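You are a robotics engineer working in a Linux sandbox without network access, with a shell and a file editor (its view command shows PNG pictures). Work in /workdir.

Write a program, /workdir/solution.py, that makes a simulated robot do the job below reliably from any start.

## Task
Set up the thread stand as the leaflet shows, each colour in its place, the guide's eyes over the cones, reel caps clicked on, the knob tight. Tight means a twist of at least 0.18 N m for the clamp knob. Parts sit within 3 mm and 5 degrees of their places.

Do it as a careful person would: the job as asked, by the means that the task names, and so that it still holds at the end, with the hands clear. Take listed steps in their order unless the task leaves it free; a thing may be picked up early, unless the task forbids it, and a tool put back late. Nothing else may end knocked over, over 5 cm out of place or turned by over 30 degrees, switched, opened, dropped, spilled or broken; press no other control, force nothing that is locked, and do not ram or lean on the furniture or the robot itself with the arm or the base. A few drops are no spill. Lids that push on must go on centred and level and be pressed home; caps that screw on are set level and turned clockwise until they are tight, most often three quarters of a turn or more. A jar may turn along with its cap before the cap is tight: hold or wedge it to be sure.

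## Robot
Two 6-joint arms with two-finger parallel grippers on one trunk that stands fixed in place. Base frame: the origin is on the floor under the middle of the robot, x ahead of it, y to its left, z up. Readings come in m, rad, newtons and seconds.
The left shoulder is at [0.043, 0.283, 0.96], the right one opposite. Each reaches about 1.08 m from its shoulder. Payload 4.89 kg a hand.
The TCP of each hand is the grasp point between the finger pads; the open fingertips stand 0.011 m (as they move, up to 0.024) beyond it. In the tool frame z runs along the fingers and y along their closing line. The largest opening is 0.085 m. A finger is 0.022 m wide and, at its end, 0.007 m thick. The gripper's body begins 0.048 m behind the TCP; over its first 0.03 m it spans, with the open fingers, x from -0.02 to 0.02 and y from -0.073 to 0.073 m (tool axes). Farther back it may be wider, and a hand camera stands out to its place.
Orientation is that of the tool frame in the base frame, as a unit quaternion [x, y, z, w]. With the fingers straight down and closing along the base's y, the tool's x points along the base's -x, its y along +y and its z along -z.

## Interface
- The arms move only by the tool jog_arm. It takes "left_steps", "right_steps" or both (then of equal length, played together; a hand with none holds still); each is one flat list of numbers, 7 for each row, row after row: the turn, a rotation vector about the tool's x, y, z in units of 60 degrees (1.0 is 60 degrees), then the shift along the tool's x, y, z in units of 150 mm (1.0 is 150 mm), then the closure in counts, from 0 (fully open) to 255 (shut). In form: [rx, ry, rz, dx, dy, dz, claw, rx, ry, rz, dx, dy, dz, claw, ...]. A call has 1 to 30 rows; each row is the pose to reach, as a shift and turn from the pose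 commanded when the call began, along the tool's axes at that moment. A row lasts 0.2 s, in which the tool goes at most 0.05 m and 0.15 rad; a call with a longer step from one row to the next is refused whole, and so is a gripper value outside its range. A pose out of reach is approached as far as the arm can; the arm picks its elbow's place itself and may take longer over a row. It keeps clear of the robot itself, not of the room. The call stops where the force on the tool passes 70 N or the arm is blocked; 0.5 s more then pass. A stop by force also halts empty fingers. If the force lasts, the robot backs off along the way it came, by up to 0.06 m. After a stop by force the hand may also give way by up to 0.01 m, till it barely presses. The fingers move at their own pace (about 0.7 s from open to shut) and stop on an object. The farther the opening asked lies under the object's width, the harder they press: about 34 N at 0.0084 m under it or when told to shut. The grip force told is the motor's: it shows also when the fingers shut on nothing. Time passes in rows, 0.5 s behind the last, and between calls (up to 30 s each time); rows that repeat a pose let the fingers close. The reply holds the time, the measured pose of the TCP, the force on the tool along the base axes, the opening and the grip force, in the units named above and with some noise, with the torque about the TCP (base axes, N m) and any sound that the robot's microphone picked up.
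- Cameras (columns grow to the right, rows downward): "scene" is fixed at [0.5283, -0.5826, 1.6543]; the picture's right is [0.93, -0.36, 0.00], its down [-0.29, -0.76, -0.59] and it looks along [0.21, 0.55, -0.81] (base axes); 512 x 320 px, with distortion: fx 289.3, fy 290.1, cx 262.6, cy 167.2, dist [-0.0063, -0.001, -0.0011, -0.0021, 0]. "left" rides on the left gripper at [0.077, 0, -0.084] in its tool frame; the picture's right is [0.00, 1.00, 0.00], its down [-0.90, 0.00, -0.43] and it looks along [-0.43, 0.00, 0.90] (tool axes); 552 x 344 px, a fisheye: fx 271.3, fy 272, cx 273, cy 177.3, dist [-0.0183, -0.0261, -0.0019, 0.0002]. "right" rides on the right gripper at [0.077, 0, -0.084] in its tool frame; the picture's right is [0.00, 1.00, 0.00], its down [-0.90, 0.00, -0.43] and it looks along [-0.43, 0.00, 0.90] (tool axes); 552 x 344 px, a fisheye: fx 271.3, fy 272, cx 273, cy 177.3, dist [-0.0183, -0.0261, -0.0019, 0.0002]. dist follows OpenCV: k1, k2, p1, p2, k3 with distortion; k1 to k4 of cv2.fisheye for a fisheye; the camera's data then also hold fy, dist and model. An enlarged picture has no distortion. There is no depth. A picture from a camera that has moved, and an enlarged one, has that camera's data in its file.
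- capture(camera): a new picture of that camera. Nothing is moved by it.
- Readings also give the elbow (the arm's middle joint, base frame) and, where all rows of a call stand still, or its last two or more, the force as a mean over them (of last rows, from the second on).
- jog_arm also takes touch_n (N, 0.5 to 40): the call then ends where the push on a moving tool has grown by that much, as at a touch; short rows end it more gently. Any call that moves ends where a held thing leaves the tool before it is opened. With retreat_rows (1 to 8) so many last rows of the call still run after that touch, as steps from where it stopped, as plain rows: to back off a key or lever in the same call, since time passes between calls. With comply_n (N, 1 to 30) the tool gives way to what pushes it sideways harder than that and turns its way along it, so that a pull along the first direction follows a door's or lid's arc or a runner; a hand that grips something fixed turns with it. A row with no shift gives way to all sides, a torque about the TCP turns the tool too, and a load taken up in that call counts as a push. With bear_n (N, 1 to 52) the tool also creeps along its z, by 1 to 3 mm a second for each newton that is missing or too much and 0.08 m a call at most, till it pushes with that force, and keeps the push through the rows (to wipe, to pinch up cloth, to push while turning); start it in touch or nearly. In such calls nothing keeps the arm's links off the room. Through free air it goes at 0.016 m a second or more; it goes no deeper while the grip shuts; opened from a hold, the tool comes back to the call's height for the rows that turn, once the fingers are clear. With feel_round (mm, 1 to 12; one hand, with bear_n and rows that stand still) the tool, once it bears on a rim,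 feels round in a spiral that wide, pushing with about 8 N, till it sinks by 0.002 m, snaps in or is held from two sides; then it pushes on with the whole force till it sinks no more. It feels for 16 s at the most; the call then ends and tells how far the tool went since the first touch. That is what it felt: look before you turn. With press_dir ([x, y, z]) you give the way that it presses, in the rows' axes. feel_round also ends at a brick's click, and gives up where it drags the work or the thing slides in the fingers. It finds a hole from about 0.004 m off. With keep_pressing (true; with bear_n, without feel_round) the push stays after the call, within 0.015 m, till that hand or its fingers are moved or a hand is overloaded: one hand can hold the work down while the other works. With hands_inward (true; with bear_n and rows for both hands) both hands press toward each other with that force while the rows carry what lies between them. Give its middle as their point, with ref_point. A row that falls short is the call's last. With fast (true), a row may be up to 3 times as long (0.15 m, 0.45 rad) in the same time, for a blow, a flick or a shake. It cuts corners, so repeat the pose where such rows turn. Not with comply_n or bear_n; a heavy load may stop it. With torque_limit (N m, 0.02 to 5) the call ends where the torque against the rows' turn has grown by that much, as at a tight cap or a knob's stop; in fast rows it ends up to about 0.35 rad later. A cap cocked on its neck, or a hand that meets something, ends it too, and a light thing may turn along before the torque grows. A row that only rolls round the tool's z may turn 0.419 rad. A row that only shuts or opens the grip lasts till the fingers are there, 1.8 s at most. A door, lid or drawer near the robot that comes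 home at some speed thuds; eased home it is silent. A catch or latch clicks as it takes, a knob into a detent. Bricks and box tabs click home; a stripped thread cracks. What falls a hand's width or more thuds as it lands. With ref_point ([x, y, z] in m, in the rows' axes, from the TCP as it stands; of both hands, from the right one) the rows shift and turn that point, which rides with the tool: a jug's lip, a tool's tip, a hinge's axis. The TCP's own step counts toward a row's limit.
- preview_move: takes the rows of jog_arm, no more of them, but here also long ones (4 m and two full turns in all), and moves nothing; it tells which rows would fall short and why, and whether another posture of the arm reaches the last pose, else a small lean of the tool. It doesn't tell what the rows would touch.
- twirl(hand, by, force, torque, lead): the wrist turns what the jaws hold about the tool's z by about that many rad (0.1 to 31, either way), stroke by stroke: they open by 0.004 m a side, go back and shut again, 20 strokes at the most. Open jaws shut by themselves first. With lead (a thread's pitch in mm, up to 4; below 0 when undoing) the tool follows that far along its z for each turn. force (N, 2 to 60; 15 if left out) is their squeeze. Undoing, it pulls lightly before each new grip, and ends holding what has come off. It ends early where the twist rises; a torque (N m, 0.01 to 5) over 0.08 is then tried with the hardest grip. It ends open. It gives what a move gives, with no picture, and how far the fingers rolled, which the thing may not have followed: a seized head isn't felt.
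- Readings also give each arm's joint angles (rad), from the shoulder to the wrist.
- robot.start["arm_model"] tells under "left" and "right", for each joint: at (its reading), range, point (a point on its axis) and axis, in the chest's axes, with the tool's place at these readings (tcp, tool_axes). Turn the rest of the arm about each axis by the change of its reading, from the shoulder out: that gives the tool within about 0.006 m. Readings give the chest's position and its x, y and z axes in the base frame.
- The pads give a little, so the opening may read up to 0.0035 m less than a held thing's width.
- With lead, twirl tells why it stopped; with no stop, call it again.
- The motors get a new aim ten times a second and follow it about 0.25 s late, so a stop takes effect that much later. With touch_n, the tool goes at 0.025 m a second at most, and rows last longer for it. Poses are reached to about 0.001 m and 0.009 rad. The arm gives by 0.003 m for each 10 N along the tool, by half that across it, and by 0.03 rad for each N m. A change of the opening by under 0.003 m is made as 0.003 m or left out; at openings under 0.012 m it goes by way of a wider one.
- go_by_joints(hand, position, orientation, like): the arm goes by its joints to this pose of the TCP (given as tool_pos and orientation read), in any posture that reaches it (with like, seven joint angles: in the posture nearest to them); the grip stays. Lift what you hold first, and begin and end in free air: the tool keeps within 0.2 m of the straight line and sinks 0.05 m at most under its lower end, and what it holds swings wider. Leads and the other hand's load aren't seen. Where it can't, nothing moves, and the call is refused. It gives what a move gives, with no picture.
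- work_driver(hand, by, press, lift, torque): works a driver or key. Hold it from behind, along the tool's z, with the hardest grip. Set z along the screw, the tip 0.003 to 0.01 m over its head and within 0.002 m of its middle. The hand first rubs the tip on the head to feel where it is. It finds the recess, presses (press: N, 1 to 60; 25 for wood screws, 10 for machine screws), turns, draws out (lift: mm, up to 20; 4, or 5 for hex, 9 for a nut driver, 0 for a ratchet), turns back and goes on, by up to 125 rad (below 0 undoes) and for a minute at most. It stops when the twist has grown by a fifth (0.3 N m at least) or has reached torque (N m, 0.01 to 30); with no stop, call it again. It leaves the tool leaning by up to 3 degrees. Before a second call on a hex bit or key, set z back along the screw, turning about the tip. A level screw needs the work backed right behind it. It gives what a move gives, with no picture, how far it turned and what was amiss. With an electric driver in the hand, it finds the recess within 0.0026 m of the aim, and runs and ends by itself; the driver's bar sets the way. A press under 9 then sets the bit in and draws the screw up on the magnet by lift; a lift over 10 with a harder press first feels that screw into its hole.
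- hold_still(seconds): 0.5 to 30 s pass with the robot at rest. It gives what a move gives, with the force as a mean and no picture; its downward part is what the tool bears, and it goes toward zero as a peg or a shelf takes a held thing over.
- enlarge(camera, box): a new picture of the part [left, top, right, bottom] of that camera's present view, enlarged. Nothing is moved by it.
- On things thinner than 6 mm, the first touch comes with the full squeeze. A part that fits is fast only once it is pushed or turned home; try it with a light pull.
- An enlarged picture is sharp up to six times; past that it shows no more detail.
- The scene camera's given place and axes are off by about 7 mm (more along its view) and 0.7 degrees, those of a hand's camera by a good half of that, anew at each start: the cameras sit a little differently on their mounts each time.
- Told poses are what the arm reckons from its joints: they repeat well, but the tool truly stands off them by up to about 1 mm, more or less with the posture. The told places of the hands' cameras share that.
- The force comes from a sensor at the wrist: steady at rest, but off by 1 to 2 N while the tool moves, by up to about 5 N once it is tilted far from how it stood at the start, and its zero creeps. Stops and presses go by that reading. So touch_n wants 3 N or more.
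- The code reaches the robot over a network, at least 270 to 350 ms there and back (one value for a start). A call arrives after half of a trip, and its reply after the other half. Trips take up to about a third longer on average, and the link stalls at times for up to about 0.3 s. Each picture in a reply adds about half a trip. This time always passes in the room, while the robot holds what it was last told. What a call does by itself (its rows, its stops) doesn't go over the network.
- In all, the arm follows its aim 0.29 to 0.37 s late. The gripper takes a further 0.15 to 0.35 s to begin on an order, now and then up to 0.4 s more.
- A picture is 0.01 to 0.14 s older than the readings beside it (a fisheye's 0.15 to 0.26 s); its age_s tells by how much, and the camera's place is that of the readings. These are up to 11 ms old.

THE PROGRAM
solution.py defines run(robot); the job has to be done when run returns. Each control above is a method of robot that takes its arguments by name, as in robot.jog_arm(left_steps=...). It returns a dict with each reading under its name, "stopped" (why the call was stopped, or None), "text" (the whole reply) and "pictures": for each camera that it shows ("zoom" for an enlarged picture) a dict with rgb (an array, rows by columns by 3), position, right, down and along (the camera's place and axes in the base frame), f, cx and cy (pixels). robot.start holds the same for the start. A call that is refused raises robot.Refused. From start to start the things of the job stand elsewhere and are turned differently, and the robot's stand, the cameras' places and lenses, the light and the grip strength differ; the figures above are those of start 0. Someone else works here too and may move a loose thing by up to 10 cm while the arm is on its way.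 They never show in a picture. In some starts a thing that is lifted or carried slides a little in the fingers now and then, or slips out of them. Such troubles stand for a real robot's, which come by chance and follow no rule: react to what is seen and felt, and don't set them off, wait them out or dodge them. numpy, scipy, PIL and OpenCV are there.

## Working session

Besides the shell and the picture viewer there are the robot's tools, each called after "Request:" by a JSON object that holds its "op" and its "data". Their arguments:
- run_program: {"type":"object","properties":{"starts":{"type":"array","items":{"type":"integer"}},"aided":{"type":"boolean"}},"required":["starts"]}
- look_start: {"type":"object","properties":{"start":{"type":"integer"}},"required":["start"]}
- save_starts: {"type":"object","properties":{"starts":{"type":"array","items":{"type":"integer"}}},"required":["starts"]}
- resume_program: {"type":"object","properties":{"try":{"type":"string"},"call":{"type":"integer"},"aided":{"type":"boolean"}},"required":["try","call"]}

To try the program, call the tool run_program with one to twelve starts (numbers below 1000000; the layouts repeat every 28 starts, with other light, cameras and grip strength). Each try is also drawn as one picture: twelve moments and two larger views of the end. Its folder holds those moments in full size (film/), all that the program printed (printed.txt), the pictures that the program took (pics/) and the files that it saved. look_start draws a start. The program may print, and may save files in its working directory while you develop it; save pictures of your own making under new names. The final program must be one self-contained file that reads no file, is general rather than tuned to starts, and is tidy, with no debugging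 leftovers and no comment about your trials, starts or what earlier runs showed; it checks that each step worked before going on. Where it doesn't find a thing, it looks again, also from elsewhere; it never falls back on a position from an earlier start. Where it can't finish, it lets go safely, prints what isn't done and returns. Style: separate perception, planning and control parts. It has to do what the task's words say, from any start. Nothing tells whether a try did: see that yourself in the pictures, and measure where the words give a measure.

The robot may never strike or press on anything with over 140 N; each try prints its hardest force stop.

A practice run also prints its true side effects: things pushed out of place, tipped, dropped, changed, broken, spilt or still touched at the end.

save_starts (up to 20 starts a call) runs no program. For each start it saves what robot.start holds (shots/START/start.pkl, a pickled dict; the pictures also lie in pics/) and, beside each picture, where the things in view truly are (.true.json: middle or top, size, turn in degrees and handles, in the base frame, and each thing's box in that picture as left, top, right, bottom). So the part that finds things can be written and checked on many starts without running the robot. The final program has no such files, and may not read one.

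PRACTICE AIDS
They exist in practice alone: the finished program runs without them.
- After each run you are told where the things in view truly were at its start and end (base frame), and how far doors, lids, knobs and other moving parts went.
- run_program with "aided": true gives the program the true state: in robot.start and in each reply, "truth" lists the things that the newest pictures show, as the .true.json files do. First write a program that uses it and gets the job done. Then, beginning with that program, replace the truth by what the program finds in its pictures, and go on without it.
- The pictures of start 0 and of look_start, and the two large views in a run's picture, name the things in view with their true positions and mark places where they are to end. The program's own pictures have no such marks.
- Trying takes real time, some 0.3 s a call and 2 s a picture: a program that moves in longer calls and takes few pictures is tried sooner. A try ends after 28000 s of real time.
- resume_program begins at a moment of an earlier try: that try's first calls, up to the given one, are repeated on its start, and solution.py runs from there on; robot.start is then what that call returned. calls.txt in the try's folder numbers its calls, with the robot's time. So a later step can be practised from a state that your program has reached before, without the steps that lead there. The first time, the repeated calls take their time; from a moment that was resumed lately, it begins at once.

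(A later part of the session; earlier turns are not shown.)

View /workdir/runs/004_start0/film.png

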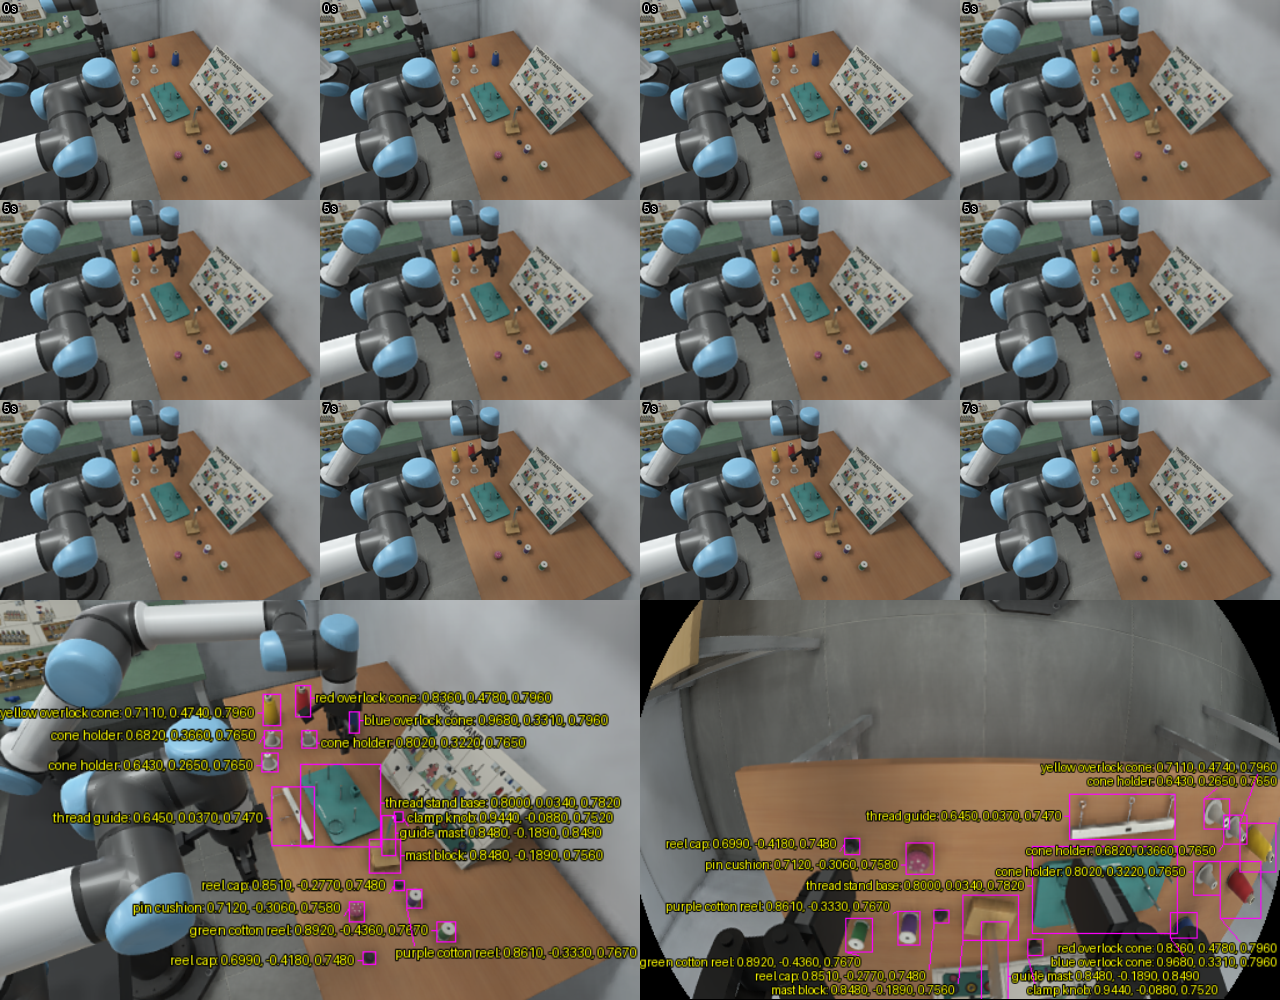

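View /workdir/runs/004_start0/pics/002_left.png

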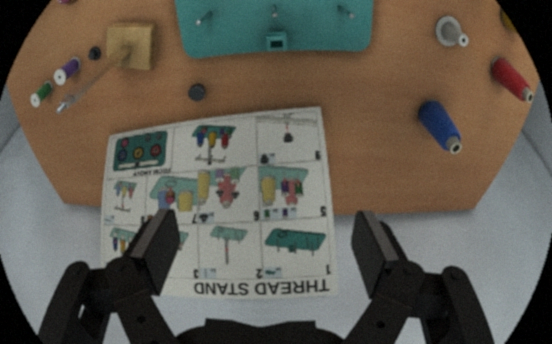

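View /workdir/runs/004_start0/pics/007_zoom.png

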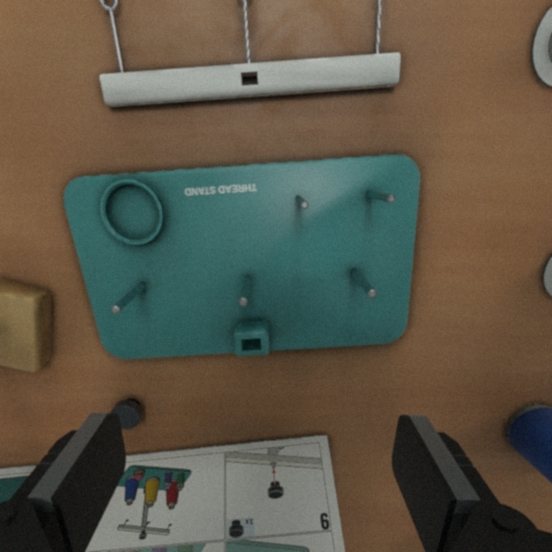

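View /workdir/runs/004_start0/pics/008_zoom.png

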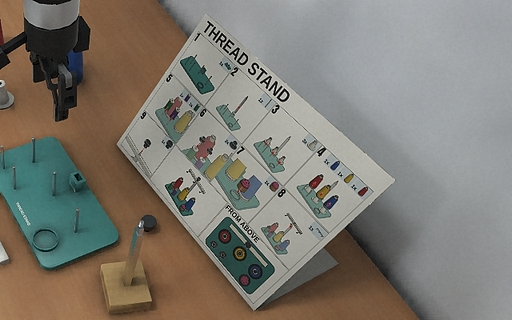

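```bash
cd /workdir; cat > tmp/lib0.py <<'E'
import numpy as np, cv2, time, pickle
from scipy.spatial.transform import Rotation as Rot
def down(yaw=0,pitch=0):
    return Rot.from_euler('z',yaw,degrees=True)*Rot.from_euler('y',-pitch,degrees=True)*Rot.from_quat([0,1,0,0])
class X:
    def __init__(s,robot): s.r=robot; s.st=dict(robot.start)
    def move(s,h,p,R,claw=0,**k):
        st=s.st
        p0=np.array(st[h+'_tool_pos']);R0=Rot.from_quat(st[h+'_orientation'])
        d=R0.inv().apply(np.array(p)-p0); rv=(R0.inv()*R).as_rotvec()
        n=int(max(1,np.ceil(np.linalg.norm(d)/0.04),np.ceil(np.linalg.norm(rv)/0.13)))
        rows=[]
        for i in range(1,n+1): rows+=list(rv*i/n/np.radians(60))+list(d*i/n/0.15)+[claw]
        r=s.r.jog_arm(**{h+'_steps':[float(x) for x in rows]},**k)
        print('move',p,r['stopped'],r[h+'_tool_pos'],r[h+'_joint angles'])
        st.update(r); return r
    def zoom(s,c,box):
        r=s.r.enlarge(camera=c,box=[int(b) for b in box]); return r['pictures']['zoom']
E
cat tmp/lib0.py > solution.py; cat >> solution.py <<'E'
def run(robot):
    x=X(robot)
    x.move('right',[0.90,-0.08,1.10],down(0,40))
    robot.capture(camera='right')
    x.zoom('right',[100,0,450,300])
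    for b in [[120,20,280,130],[210,20,370,130],[290,20,450,130],[120,90,280,200],[210,90,370,200],[290,90,450,200]]:
        x.zoom('right',b)
E
```

```text
(no output)
```

Request:
{"op": "run_program", "data": {"starts": [0]}}

```text
start 0: the program ran to its end; ended at 7 s after 9 calls; force stops 0; side effects: none; picture: runs/005_start0/film.png
truly, at the start (base frame, m): thread stand base middle [0.8, 0.034, 0.782], turned -86.0 degrees; cone holder middle [0.802, 0.322, 0.765], turned -60.0 degrees; cone holder middle [0.643, 0.265, 0.765], turned -168.0 degrees; cone holder middle [0.682, 0.366, 0.765], turned -71.0 degrees; red overlock cone middle [0.836, 0.478, 0.796], turned 150.0 degrees; yellow overlock cone middle [0.711, 0.474, 0.796], turned -37.0 degrees; blue overlock cone middle [0.968, 0.331, 0.796], turned 147.0 degrees; green cotton reel middle [0.892, -0.436, 0.767], turned 107.0 degrees; purple cotton reel middle [0.861, -0.333, 0.767], turned 36.0 degrees; pin cushion middle [0.712, -0.306, 0.758], turned -17.0 degrees; guide mast middle [0.848, -0.189, 0.849], turned -104.0 degrees; thread guide middle [0.645, 0.037, 0.747], turned -86.0 degrees; reel cap middle [0.699, -0.418, 0.748], turned 113.0 degrees; reel cap middle [0.851, -0.277, 0.748], turned 162.0 degrees; clamp knob middle [0.944, -0.088, 0.752], turned -18.0 degrees
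truly, at the end (base frame, m): thread stand base middle [0.8, 0.034, 0.782], turned -86.0 degrees; cone holder middle [0.802, 0.322, 0.765], turned -60.0 degrees; cone holder middle [0.643, 0.265, 0.765], turned -168.0 degrees; cone holder middle [0.682, 0.366, 0.765], turned -71.0 degrees; yellow overlock cone middle [0.711, 0.474, 0.796], turned -37.0 degrees; blue overlock cone middle [0.968, 0.331, 0.796], turned 147.0 degrees; green cotton reel middle [0.892, -0.436, 0.767], turned 107.0 degrees; purple cotton reel middle [0.861, -0.333, 0.767], turned 36.0 degrees; pin cushion middle [0.712, -0.306, 0.758], turned -17.0 degrees; guide mast middle [0.848, -0.189, 0.849], turned -104.0 degrees; thread guide middle [0.645, 0.037, 0.747], turned -86.0 degrees; reel cap middle [0.699, -0.418, 0.748], turned 113.0 degrees; reel cap middle [0.851, -0.277, 0.748], turned 162.0 degrees; clamp knob middle [0.944, -0.088, 0.752], turned -18.0 degrees; thread stand leaflet middle [1.1, -0.082, 0.873], turned -83.0 degrees; mast block middle [0.848, -0.189, 0.756], turned -104.0 degrees
move [0.9, -0.08, 1.1] None [0.8995, -0.0794, 1.1012] [0.286, 0.74, 0.0, 0.955, 2.363, 1.756, 0.223]
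```

```bash
cd /workdir; cat > tmp/grid.py <<'E'
import sys,cv2,numpy as np
# usage: grid.py out cols rot scale files...
out,cols,rot,sc=sys.argv[1],int(sys.argv[2]),int(sys.argv[3]),float(sys.argv[4])
ims=[]
for f in sys.argv[5:]:
    im=cv2.imread(f)
    if rot: im=im[::-1,::-1].copy()
    if sc!=1: im=cv2.resize(im,None,fx=sc,fy=sc,interpolation=cv2.INTER_CUBIC if sc>1 else cv2.INTER_AREA)
    cv2.putText(im,f.split('/')[-1][:-4],(3,14),0,0.45,(0,255,255),1)
    ims.append(im)
H=max(i.shape[0] for i in ims);W=max(i.shape[1] for i in ims)
ims=[np.pad(i,((0,H-i.shape[0]),(0,W-i.shape[1]),(0,0))) for i in ims]
while len(ims)%cols: ims.append(ims[0]*0)
cv2.imwrite(out,np.vstack([np.hstack(ims[i:i+cols]) for i in range(0,len(ims),cols)]))
E
ls runs/005_start0/pics; python3 tmp/grid.py tmp/g.png 3 1 1 $(ls runs/005_start0/pics/*zoom.png | tail -6 | tac); python3 tmp/grid.py tmp/g2.png 1 1 2 runs/005_start0/pics/003_zoom.png
```

```text
000_left.json
000_left.png
000_right.json
000_right.png
000_scene.json
000_scene.png
002_right.json
002_right.png
003_zoom.json
003_zoom.png
004_zoom.json
004_zoom.png
005_zoom.json
005_zoom.png
006_zoom.json
006_zoom.png
008_zoom.json
008_zoom.png
009_zoom.json
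009_zoom.png
010_zoom.json
010_zoom.png
```

View /workdir/tmp/g.png

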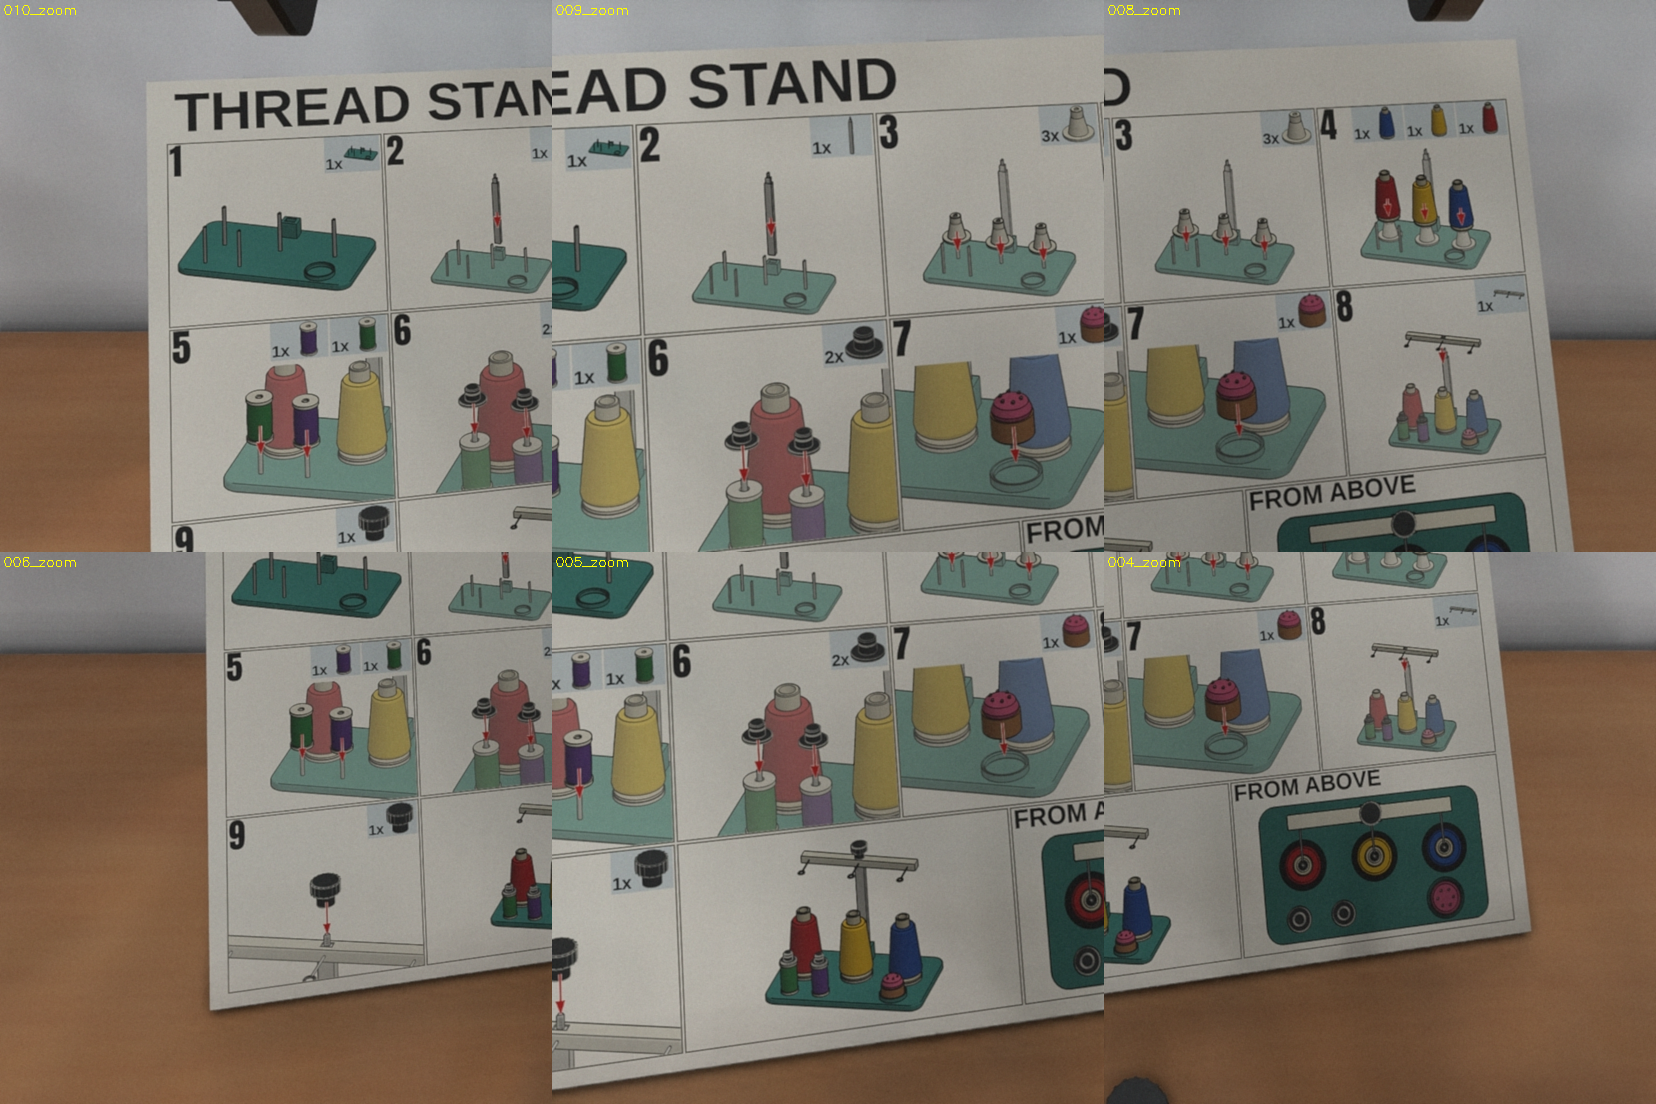

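View /workdir/tmp/g2.png

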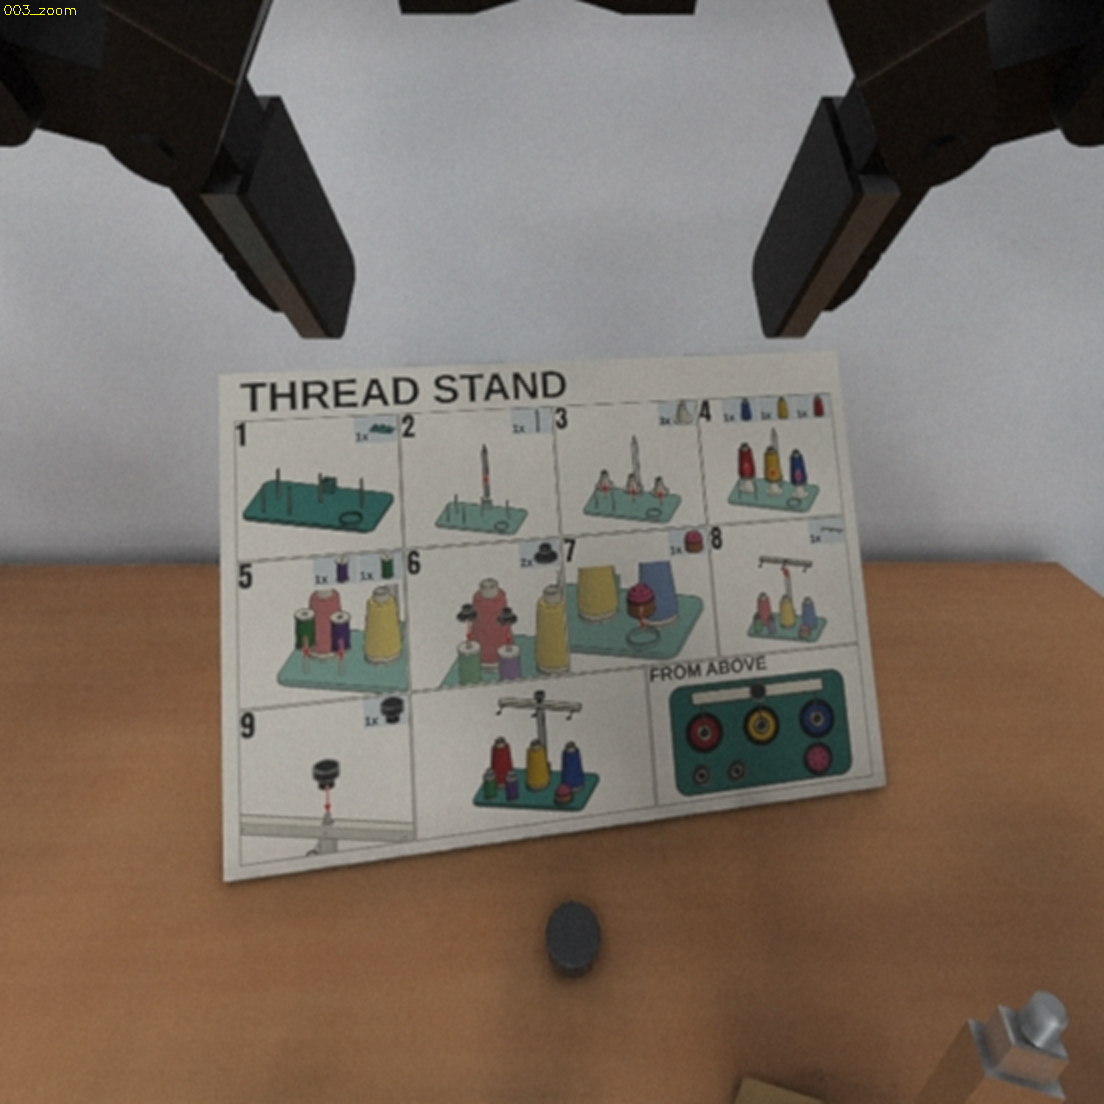

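```bash
cd /workdir; cat >> tmp/lib0.py <<'E'
    def look(s,h,target,dist,elev,yaw=0,half=0.045,claw=0):
        R=down(yaw,90-elev-25.5)
        along=R.apply([-0.43,0,0.903]); cam=np.array(target)-along*dist
        p=cam-R.apply([0.077,0,-0.084])
        p0=np.array(s.st[h+'_tool_pos'])
        s.move(h,[p0[0],p0[1],max(p0[2],1.0)],Rot.from_quat(s.st[h+'_orientation']))
        s.move(h,[p[0],p[1],max(p[2],1.0)],R)
        s.move(h,p,R)
        s.r.hold_still(seconds=0.5)
        w=271*half/dist
        return s.zoom(h,[273-w,177-w,273+w,177+w])
E
cat tmp/lib0.py > solution.py; cat >> solution.py <<'E'
def run(robot):
    x=X(robot)
    for el,d in((25,0.22),(90,0.19)):
        x.look('left',[0.643,0.265,0.765],d,el)
        x.look('left',[0.711,0.474,0.796],d+0.05,el,half=0.075)
    x.look('left',[0.80,0.034,0.77],0.36,25,half=0.16)
    x.look('left',[0.80,0.034,0.75],0.30,90,half=0.16)
    x.look('left',[0.86,0.038,0.77],0.2,90,half=0.04)
    x.look('left',[0.86,0.038,0.77],0.25,40,half=0.045)
    x.look('left',[0.645,0.037,0.747],0.24,90,half=0.115)
    x.look('left',[0.665,0.037,0.747],0.2,90,half=0.04)
    x.look('left',[0.645,0.037,0.747],0.22,25,half=0.06)
    x.move('left',[0.5,0.3,1.07],down())
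    for el,d in((25,0.22),(90,0.19)):
        x.look('right',[0.699,-0.418,0.748],d,el,half=0.04)
        x.look('right',[0.712,-0.306,0.758],d,el,half=0.04)
        x.look('right',[0.892,-0.436,0.767],d,el,half=0.04)
    x.look('right',[0.848,-0.189,0.94],0.2,90,half=0.04)
    x.look('right',[0.848,-0.189,0.93],0.2,20,half=0.04)
    x.look('right',[0.848,-0.189,0.85],0.33,20,half=0.13)
    x.move('right',[0.6,-0.1,1.07],down())
    x.move('right',[0.7,0.0,1.07],down())
    x.look('right',[0.944,-0.088,0.752],0.25,35,yaw=-25,half=0.04)
E
```

```text
(no output)
```

Request:
{"op": "run_program", "data": {"starts": [0], "aided": true}}

```text
start 0: the program ran to its end; ended at 154 s after 108 calls; force stops 0; side effects: none; picture: runs/006_start0/film.png
truly, at the start (base frame, m): thread stand base middle [0.8, 0.034, 0.782], turned -86.0 degrees; cone holder middle [0.802, 0.322, 0.765], turned -60.0 degrees; cone holder middle [0.643, 0.265, 0.765], turned -168.0 degrees; cone holder middle [0.682, 0.366, 0.765], turned -71.0 degrees; red overlock cone middle [0.836, 0.478, 0.796], turned 150.0 degrees; yellow overlock cone middle [0.711, 0.474, 0.796], turned -37.0 degrees; blue overlock cone middle [0.968, 0.331, 0.796], turned 147.0 degrees; green cotton reel middle [0.892, -0.436, 0.767], turned 107.0 degrees; purple cotton reel middle [0.861, -0.333, 0.767], turned 36.0 degrees; pin cushion middle [0.712, -0.306, 0.758], turned -17.0 degrees; guide mast middle [0.848, -0.189, 0.849], turned -104.0 degrees; thread guide middle [0.645, 0.037, 0.747], turned -86.0 degrees; reel cap middle [0.699, -0.418, 0.748], turned 113.0 degrees; reel cap middle [0.851, -0.277, 0.748], turned 162.0 degrees; clamp knob middle [0.944, -0.088, 0.752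], turned -18.0 degrees
truly, at the end (base frame, m): thread stand base middle [0.8, 0.034, 0.782], turned -86.0 degrees; cone holder middle [0.802, 0.322, 0.765], turned -60.0 degrees; cone holder middle [0.643, 0.265, 0.765], turned -168.0 degrees; cone holder middle [0.682, 0.366, 0.765], turned -71.0 degrees; red overlock cone middle [0.836, 0.478, 0.796], turned 150.0 degrees; yellow overlock cone middle [0.711, 0.474, 0.796], turned -37.0 degrees; blue overlock cone middle [0.968, 0.331, 0.796], turned 147.0 degrees; green cotton reel middle [0.892, -0.436, 0.767], turned 107.0 degrees; purple cotton reel middle [0.861, -0.333, 0.767], turned 36.0 degrees; pin cushion middle [0.712, -0.306, 0.758], turned -17.0 degrees; guide mast middle [0.848, -0.189, 0.849], turned -104.0 degrees; thread guide middle [0.645, 0.037, 0.747], turned -86.0 degrees; reel cap middle [0.699, -0.418, 0.748], turned 113.0 degrees; reel cap middle [0.851, -0.277, 0.748], turned 162.0 degrees; clamp knob middle [0.944, -0.088, 0.752], turned -18.0 degrees; mast block middle [0.848, -0.189, 0.756], turned -104.0 degrees
ove [np.float64(0.745457705911058), np.float64(-0.306), 1.0] None [0.7449, -0.3055, 0.9996] [-0.023, 0.801, 0.0, 0.757, 1.11, 1.585, -0.017]
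move [ 0.74545771 -0.306       0.8390628 ] None [0.7453, -0.3068, 0.8384] [-0.026, 0.878, 0.0, 1.033, 1.466, 1.583, -0.028]
move [np.float64(0.7453), np.float64(-0.3068), 1.0] None [0.7457, -0.3061, 1.0003] [-0.026, 0.799, 0.0, 0.757, 1.112, 1.581, -0.026]
move [np.float64(0.925457705911058), np.float64(-0.436), 1.0] None [0.8145, -0.3569, 1.0] [-0.084, 1.169, 0.0, 0.049, 0.778, 1.606, -0.079]
move [ 0.92545771 -0.436       0.8480628 ] None [0.8184, -0.3618, 0.9907] [-0.089, 1.196, 0.0, 0.019, 0.775, 1.607, -0.084]
move [np.float64(0.8184), np.float64(-0.3618), 1.0] None [0.8174, -0.3613, 0.9994] [-0.087, 1.182, 0.0, 0.023, 0.773, 1.611, -0.082]
move [np.float64(0.8814641043925325), np.float64(-0.189), np.float64(1.0310643383394713)] None [0.8174, -0.3614, 0.9991] [-0.087, 1.183, 0.0, 0.023, 0.773, 1.609, -0.082]
move [ 0.8814641  -0.189       1.03106434] None [0.8176, -0.3574, 0.9994] [-0.082, 1.183, 0.0, 0.019, 0.775, 1.607, -0.079]
move [np.float64(0.8176), np.float64(-0.3574), 1.0] None [0.8172, -0.3572, 1.0001] [-0.082, 1.183, 0.0, 0.019, 0.773, 1.607, -0.079]
move [np.float64(0.7738729110262468), np.float64(-0.189), 1.0] None [0.7748, -0.1893, 1.0004] [0.173, 0.468, 0.0, 1.751, 2.99, 1.691, 0.124]
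move [ 0.77387291 -0.189       0.99259181] None [0.7733, -0.1891, 0.9932] [0.173, 0.476, 0.0, 1.761, 3.009, 1.691, 0.124]
move [np.float64(0.7733), np.float64(-0.1891), 1.0] None [0.7733, -0.1891, 0.9991] [0.173, 0.468, 0.0, 1.754, 2.993, 1.691, 0.124]
move [np.float64(0.6517224723823686), np.float64(-0.189), 1.0] None [0.6519, -0.1886, 1.0006] [0.22, 0.248, 0.0, 2.079, 3.096, 1.724, 0.157]
move [ 0.65172247 -0.189       0.95713945] None [0.6514, -0.1897, 0.9576] [0.216, 0.33, 0.0, 2.114, 3.204, 1.719, 0.159]
move [0.6, -0.1, 1.07] None [0.6001, -0.0983, 1.0694] [0.325, 0.304, 0.0, 1.405, 1.705, 1.576, 0.328]
move [0.7, 0.0, 1.07] None [0.7003, 0.0001, 1.0693] [0.405, 0.668, 0.0, 0.855, 1.518, 1.571, 0.408]
move [np.float64(0.7003), np.float64(0.0001), np.float64(1.0693)] None [0.7003, 0.0, 1.0694] [0.405, 0.667, 0.0, 0.857, 1.522, 1.569, 0.408]
move [np.float64(0.8566800648127628), np.float64(-0.04728204551259317), 1.0] None [0.8568, -0.0467, 1.0007] [0.384, 0.843, 0.0, 0.899, 2.112, 1.936, 0.747]
move [ 0.85668006 -0.04728205  0.860354  ] None [0.8576, -0.0474, 0.8607] [0.384, 0.965, 0.0, 1.047, 2.386, 1.939, 0.749]
```

```bash
cd /workdir; Z=$(ls runs/006_start0/pics/*zoom.png); python3 tmp/grid.py tmp/g.png 3 1 1 $(echo "$Z" | head -6);  python3 tmp/grid.py tmp/g2.png 3 1 1 $(echo "$Z" | sed -n 7,12p); python3 tmp/grid.py tmp/g3.png 3 1 1 $(echo "$Z" | sed -n '13,14p;16p;19,21p')
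```

```text
(no output)
```

View /workdir/tmp/g.png

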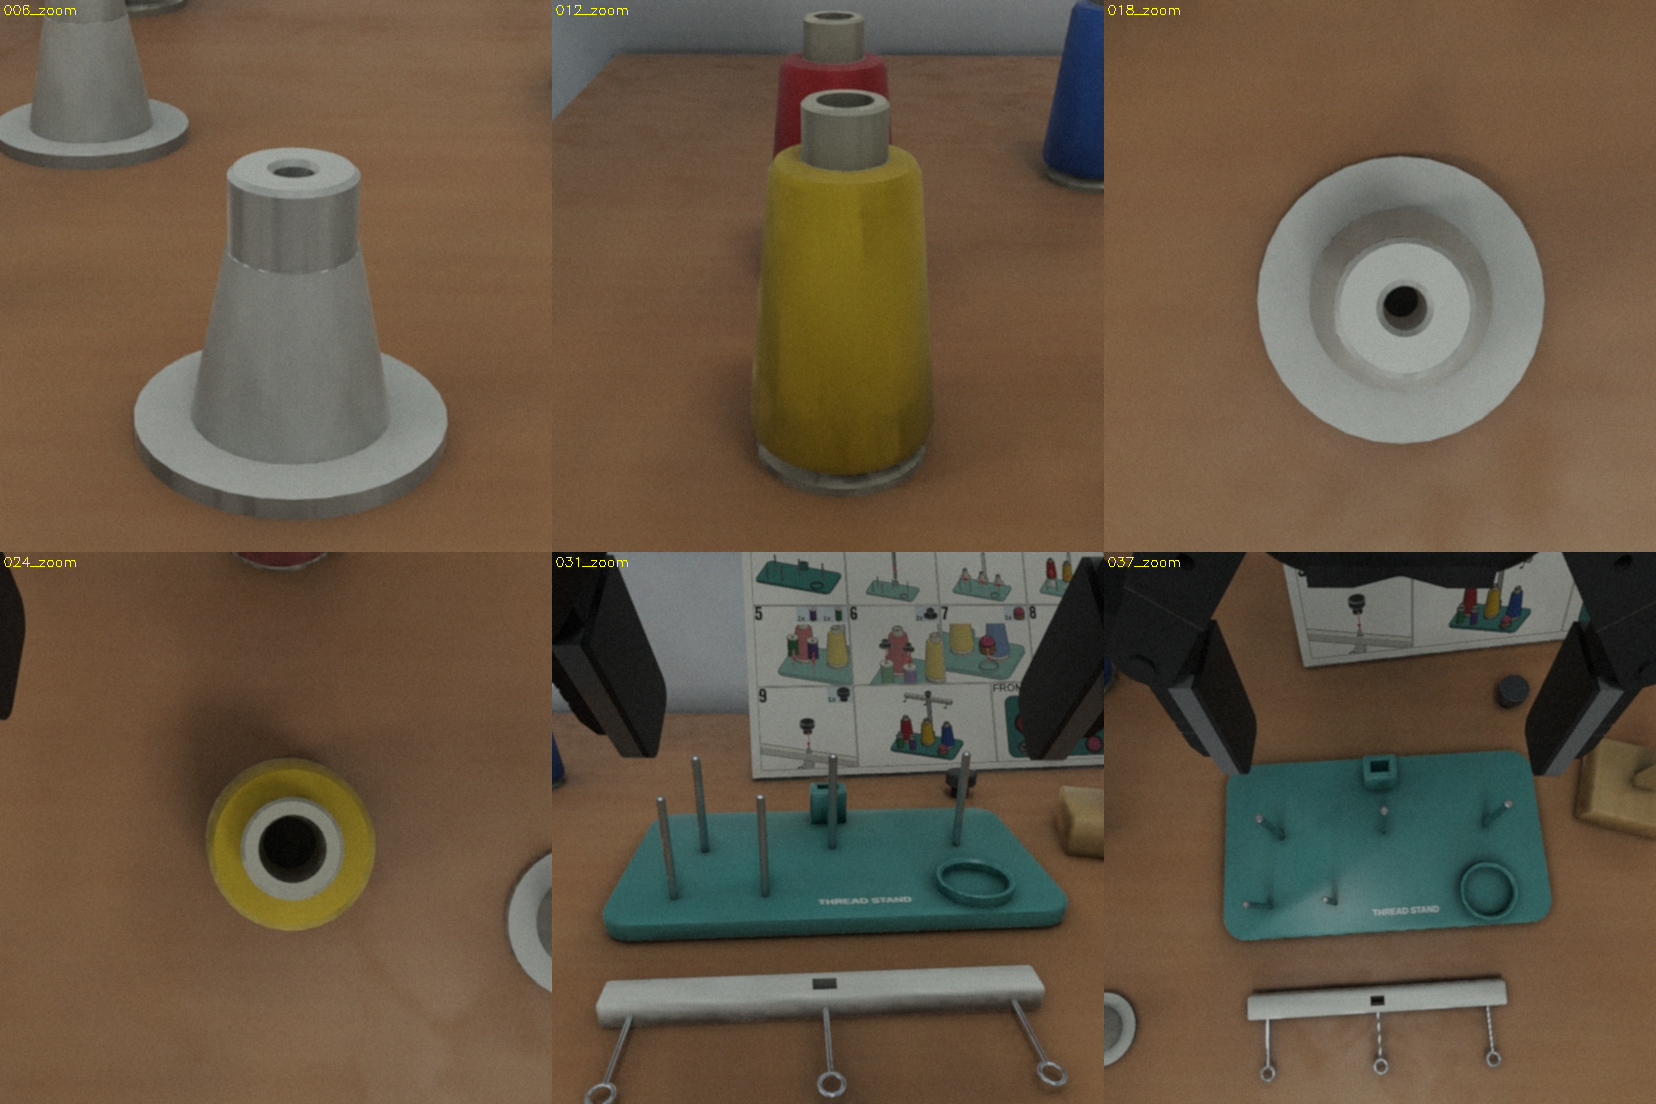

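View /workdir/tmp/g2.png

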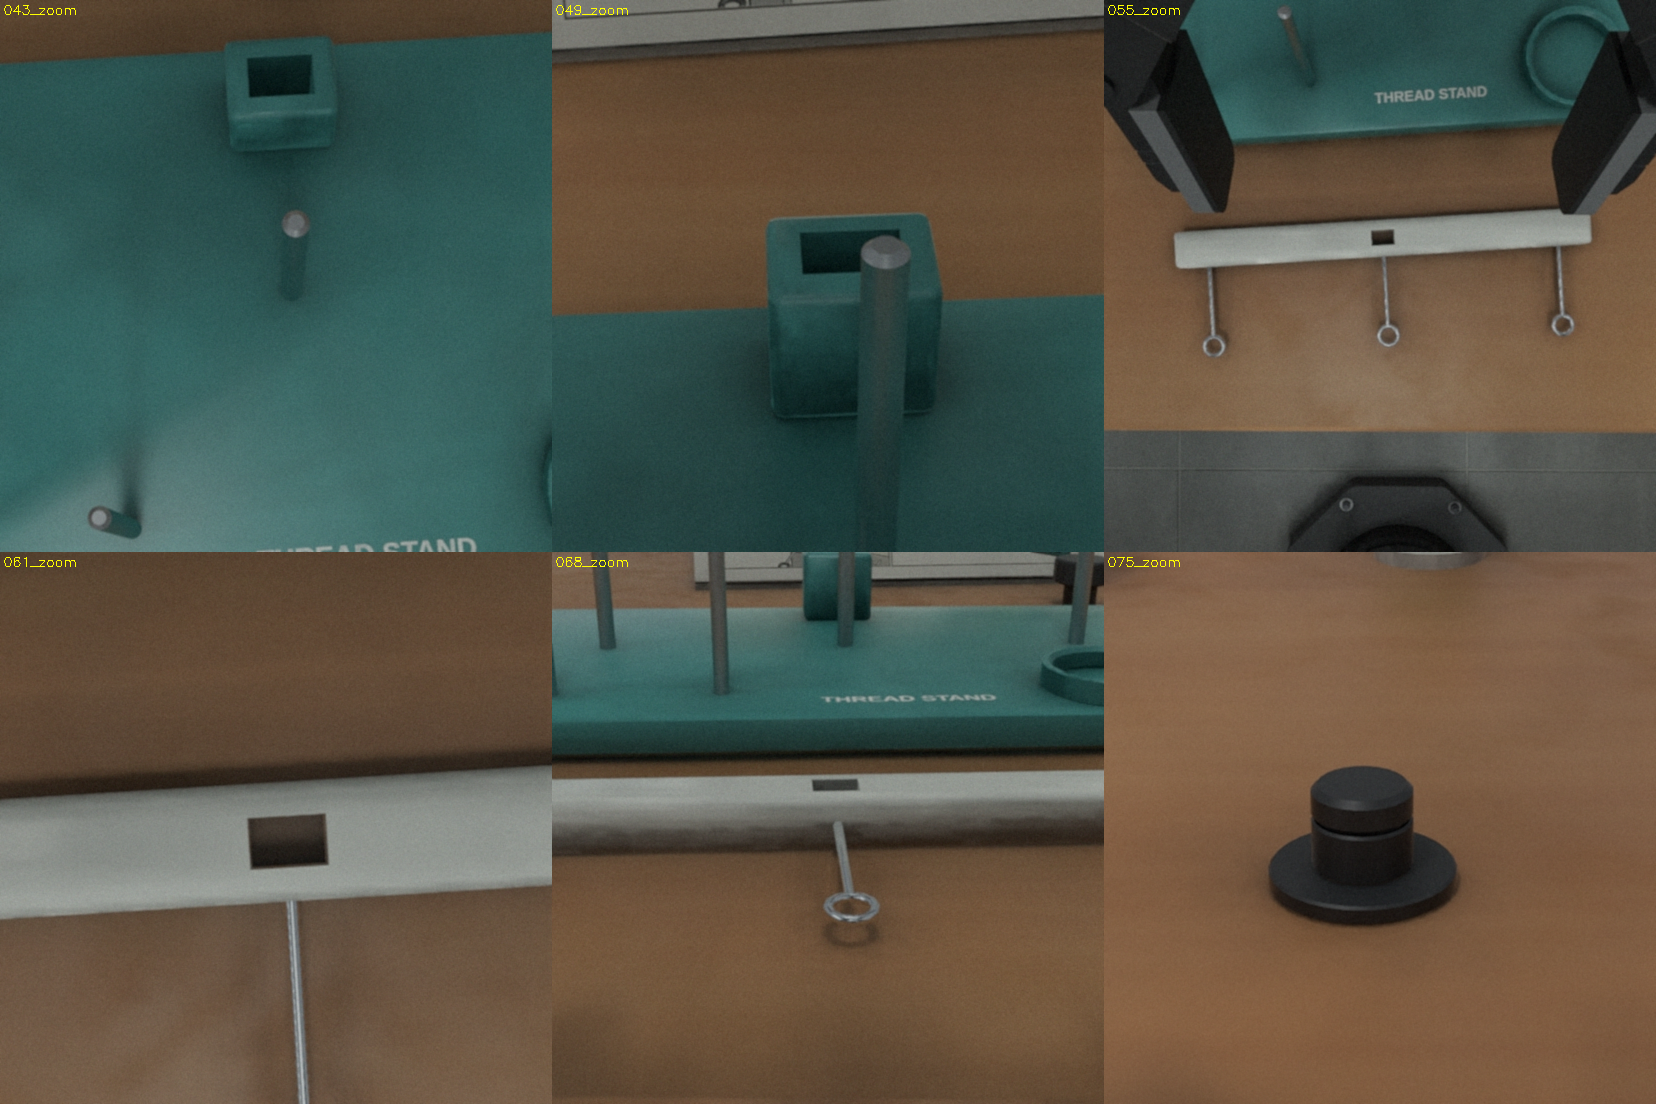

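View /workdir/tmp/g3.png

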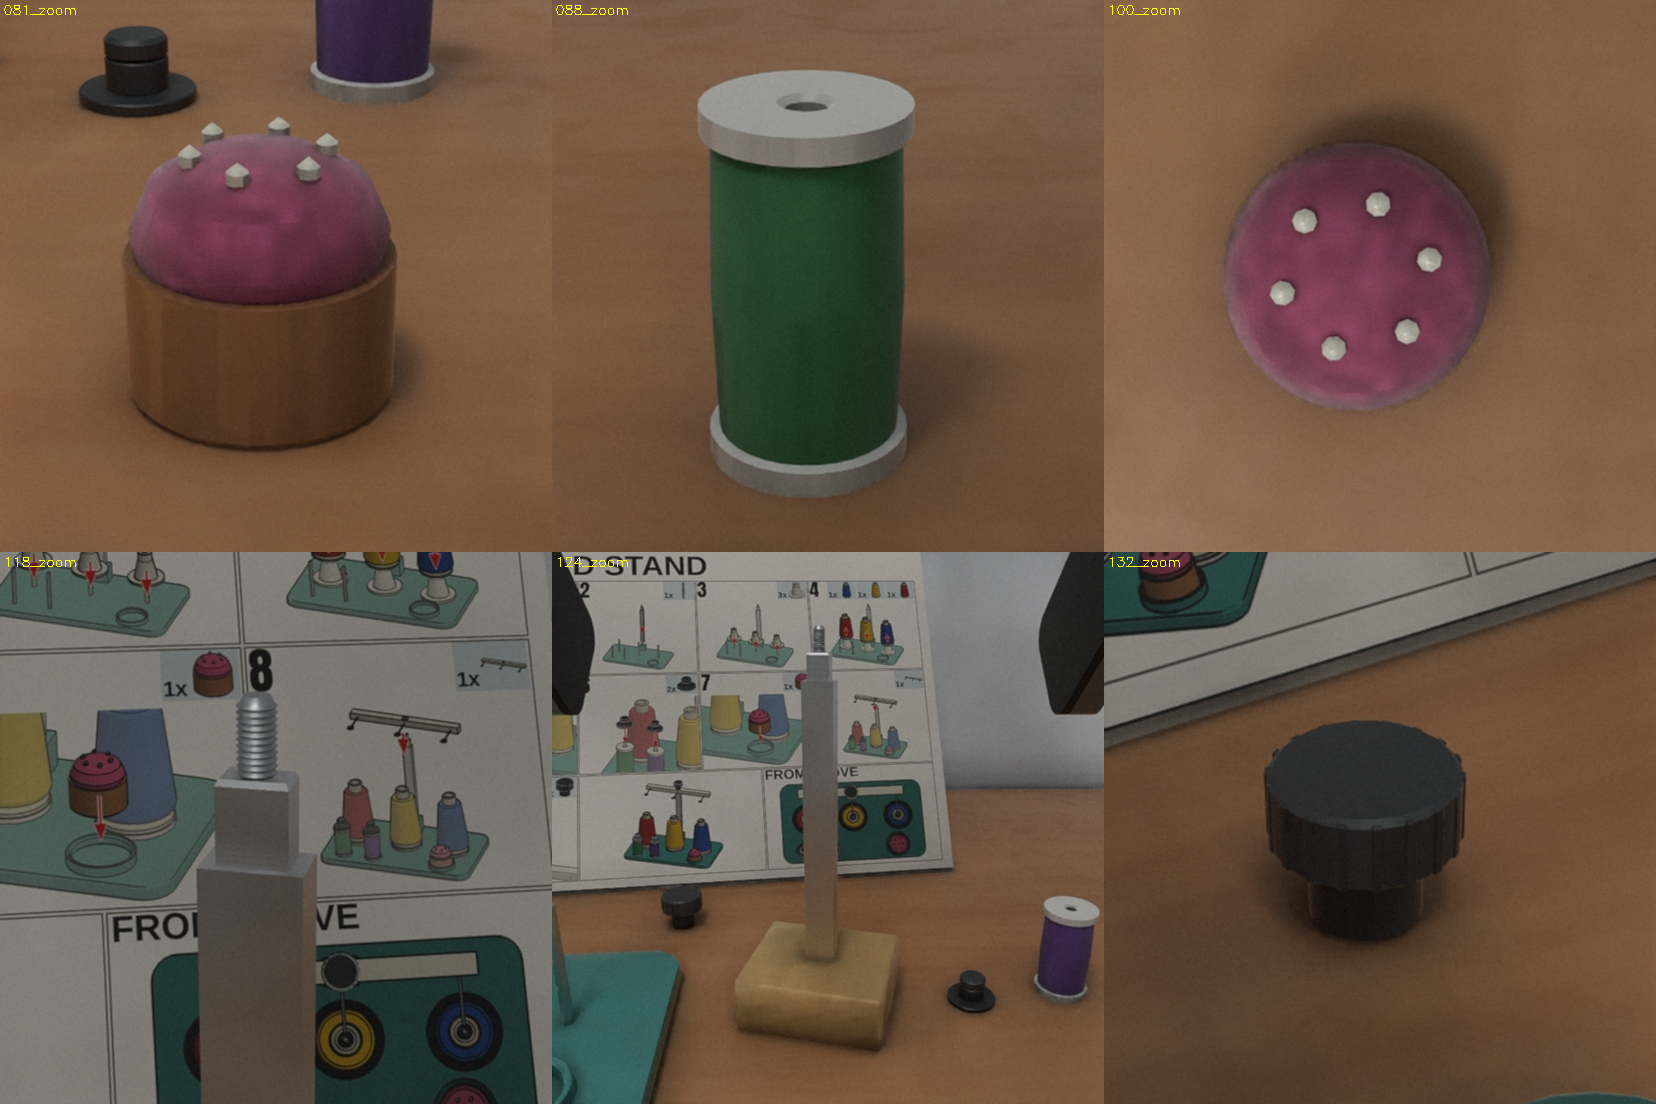

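```bash
cd /workdir; cat > tmp/truth.py <<'E'
import json,numpy as np
def truth(s):
    T={}
    for c in ['scene','left','right']:
        for t in json.load(open(f'/workdir/shots/{s}/pics/000_{c}.true.json'))['things']:
            T[(t['name'],tuple(t['centre']))]=t
    return list(T.values())
E
cat > tmp/reach.py <<'E'
import sys; sys.path.insert(0,'tmp')
from truth import *
AX=np.array([[0.06,0.42],[0.06,-0.42]])
for s in range(28):
    T=truth(s); b=[t for t in T if t['name']=='thread stand base'][0]
    a=np.radians(b['yaw']);R=np.array([[np.cos(a),-np.sin(a)],[np.sin(a),np.cos(a)]])
    f=lambda p:np.round(np.linalg.norm(np.array(b['centre'][:2])+R@p-AX,axis=1),2)
    far=max((np.linalg.norm(np.array(t['centre'][:2])-AX,axis=1).min(),t['name']) for t in T)
    print(s,b['yaw'],'sock',f([0,0.062]),'pins',f([-0.088,0.02]),f([0.088,0.02]),'reel',f([-0.105,-0.05]),'ring',f([0.088,-0.045]),'far %.2f %s'%far)
import pickle
for s in range(0,28,4):
    d=pickle.load(open(f'shots/{s}/start.pkl','rb')); print(d['chest position'],d['arm_model']['left']['point'][0],d['arm_model']['right']['point'][0],d['left_tool_pos'],d['right_tool_pos'])
E
python3 tmp/reach.py
```

```text
0 -86.0 sock [0.89 0.92] pins [0.81 0.93] [0.9  0.85] reel [0.74 0.88] ring [0.85 0.79] far 0.94 clamp knob
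1 97.0 sock [0.84 0.9 ] pins [0.93 0.91] [0.84 0.98] reel [0.99 0.97] ring [0.9  1.04] far 0.91 reel cap
2 89.0 sock [0.76 0.77] pins [0.84 0.76] [0.75 0.86] reel [0.91 0.82] ring [0.81 0.91] far 0.97 yellow overlock cone
3 -97.0 sock [0.97 0.95] pins [0.9  0.96] [0.97 0.87] reel [0.83 0.92] ring [0.91 0.81] far 0.91 cone holder
4 -87.0 sock [0.96 0.96] pins [0.88 0.96] [0.97 0.89] reel [0.81 0.91] ring [0.92 0.83] far 1.00 yellow overlock cone
5 -92.0 sock [0.9  0.92] pins [0.83 0.93] [0.91 0.84] reel [0.76 0.89] ring [0.85 0.78] far 0.93 blue overlock cone
6 -87.0 sock [0.89 0.9 ] pins [0.82 0.91] [0.91 0.83] reel [0.75 0.86] ring [0.86 0.77] far 0.98 pin cushion
7 -87.0 sock [0.88 0.93] pins [0.8  0.94] [0.89 0.85] reel [0.73 0.89] ring [0.84 0.79] far 0.99 blue overlock cone
8 -176.0 sock [0.92 0.88] pins [0.97 0.98] [0.82 0.82] reel [0.95 1.02] ring [0.79 0.85] far 0.93 yellow overlock cone
9 92.0 sock [0.83 0.8 ] pins [0.91 0.8 ] [0.82 0.88] reel [0.98 0.86] ring [0.87 0.94] far 1.00 purple cotton reel
10 -91.0 sock [0.89 0.89] pins [0.82 0.9 ] [0.9  0.81] reel [0.75 0.86] ring [0.85 0.76] far 0.97 clamp knob
11 79.0 sock [0.83 0.86] pins [0.9  0.83] [0.85 0.95] reel [0.97 0.88] ring [0.92 1.  ] far 0.94 guide mast
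12 89.0 sock [0.79 0.79] pins [0.87 0.79] [0.78 0.88] reel [0.94 0.84] ring [0.84 0.93] far 0.98 red overlock cone
13 -86.0 sock [0.88 0.91] pins [0.8  0.92] [0.89 0.84] reel [0.73 0.87] ring [0.84 0.78] far 1.01 cone holder
14 -94.0 sock [0.85 0.99] pins [0.79 1.02] [0.84 0.9 ] reel [0.72 0.98] ring [0.78 0.85] far 0.97 cone holder
15 113.0 sock [0.89 0.84] pins [0.99 0.88] [0.85 0.89] reel [1.04 0.95] ring [0.89 0.95] far 0.93 reel cap
16 -86.0 sock [0.89 0.93] pins [0.81 0.94] [0.9  0.86] reel [0.74 0.89] ring [0.85 0.8 ] far 0.93 cone holder
17 -93.0 sock [0.91 0.91] pins [0.84 0.92] [0.91 0.83] reel [0.77 0.88] ring [0.86 0.77] far 0.93 blue overlock cone
18 -90.0 sock [0.96 0.89] pins [0.88 0.89] [0.97 0.82] reel [0.81 0.84] ring [0.92 0.76] far 1.00 blue overlock cone
19 84.0 sock [0.84 0.89] pins [0.91 0.88] [0.85 0.98] reel [0.98 0.93] ring [0.92 1.03] far 1.01 yellow overlock cone
20 -86.0 sock [0.92 0.9 ] pins [0.84 0.9 ] [0.94 0.83] reel [0.77 0.85] ring [0.89 0.77] far 0.98 cone holder
21 -90.0 sock [0.87 0.93] pins [0.8  0.94] [0.88 0.85] reel [0.73 0.9 ] ring [0.82 0.79] far 1.00 red overlock cone
22 -79.0 sock [0.99 0.94] pins [0.9  0.93] [1.02 0.89] reel [0.83 0.87] ring [0.97 0.82] far 0.88 thread stand base
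23 -90.0 sock [0.96 0.88] pins [0.88 0.89] [0.97 0.81] reel [0.81 0.83] ring [0.92 0.75] far 1.01 cone holder
24 -90.0 sock [0.92 0.89] pins [0.84 0.89] [0.93 0.81] reel [0.77 0.84] ring [0.88 0.75] far 0.94 cone holder
25 -91.0 sock [0.92 0.88] pins [0.84 0.89] [0.93 0.81] reel [0.77 0.84] ring [0.88 0.75] far 0.98 yellow overlock cone
26 -86.0 sock [0.96 0.89] pins [0.88 0.88] [0.98 0.82] reel [0.81 0.83] ring [0.94 0.76] far 0.98 yellow overlock cone
27 -9.0 sock [0.93 0.95] pins [0.86 0.85] [1.02 1.  ] reel [0.87 0.8 ] ring [1.05 0.96] far 1.01 cone holder
[0.0, -0.0001, 0.96] [0.06, 0.42, 0.0] [0.06, -0.42, 0.0] [0.5111, 0.23, 1.0719] [0.5048, -0.2434, 1.0729]
[-0.0, 0.0001, 0.9598] [0.06, 0.42, 0.0] [0.06, -0.42, 0.0] [0.5356, 0.1661, 1.0132] [0.6662, -0.4259, 1.0935]
[0.0001, -0.0001, 0.9598] [0.06, 0.42, 0.0] [0.06, -0.42, 0.0] [0.6895, 0.3232, 1.0046] [0.516, -0.219, 1.0672]
[-0.0001, -0.0002, 0.9599] [0.06, 0.42, 0.0] [0.06, -0.42, 0.0] [0.5199, 0.2089, 1.0716] [0.6823, -0.2067, 1.0003]
[0.0001, -0.0001, 0.96] [0.06, 0.42, 0.0] [0.06, -0.42, 0.0] [0.7154, 0.3582, 1.0215] [0.6084, -0.2309, 1.0137]
[0.0001, -0.0, 0.9601] [0.06, 0.42, 0.0] [0.06, -0.42, 0.0] [0.5334, 0.1724, 1.0912] [0.5841, -0.2681, 1.0028]
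[-0.0, 0.0001, 0.96] [0.06, 0.42, 0.0] [0.06, -0.42, 0.0] [0.6009, 0.2193, 1.0309] [0.5212, -0.2057, 1.085]
```

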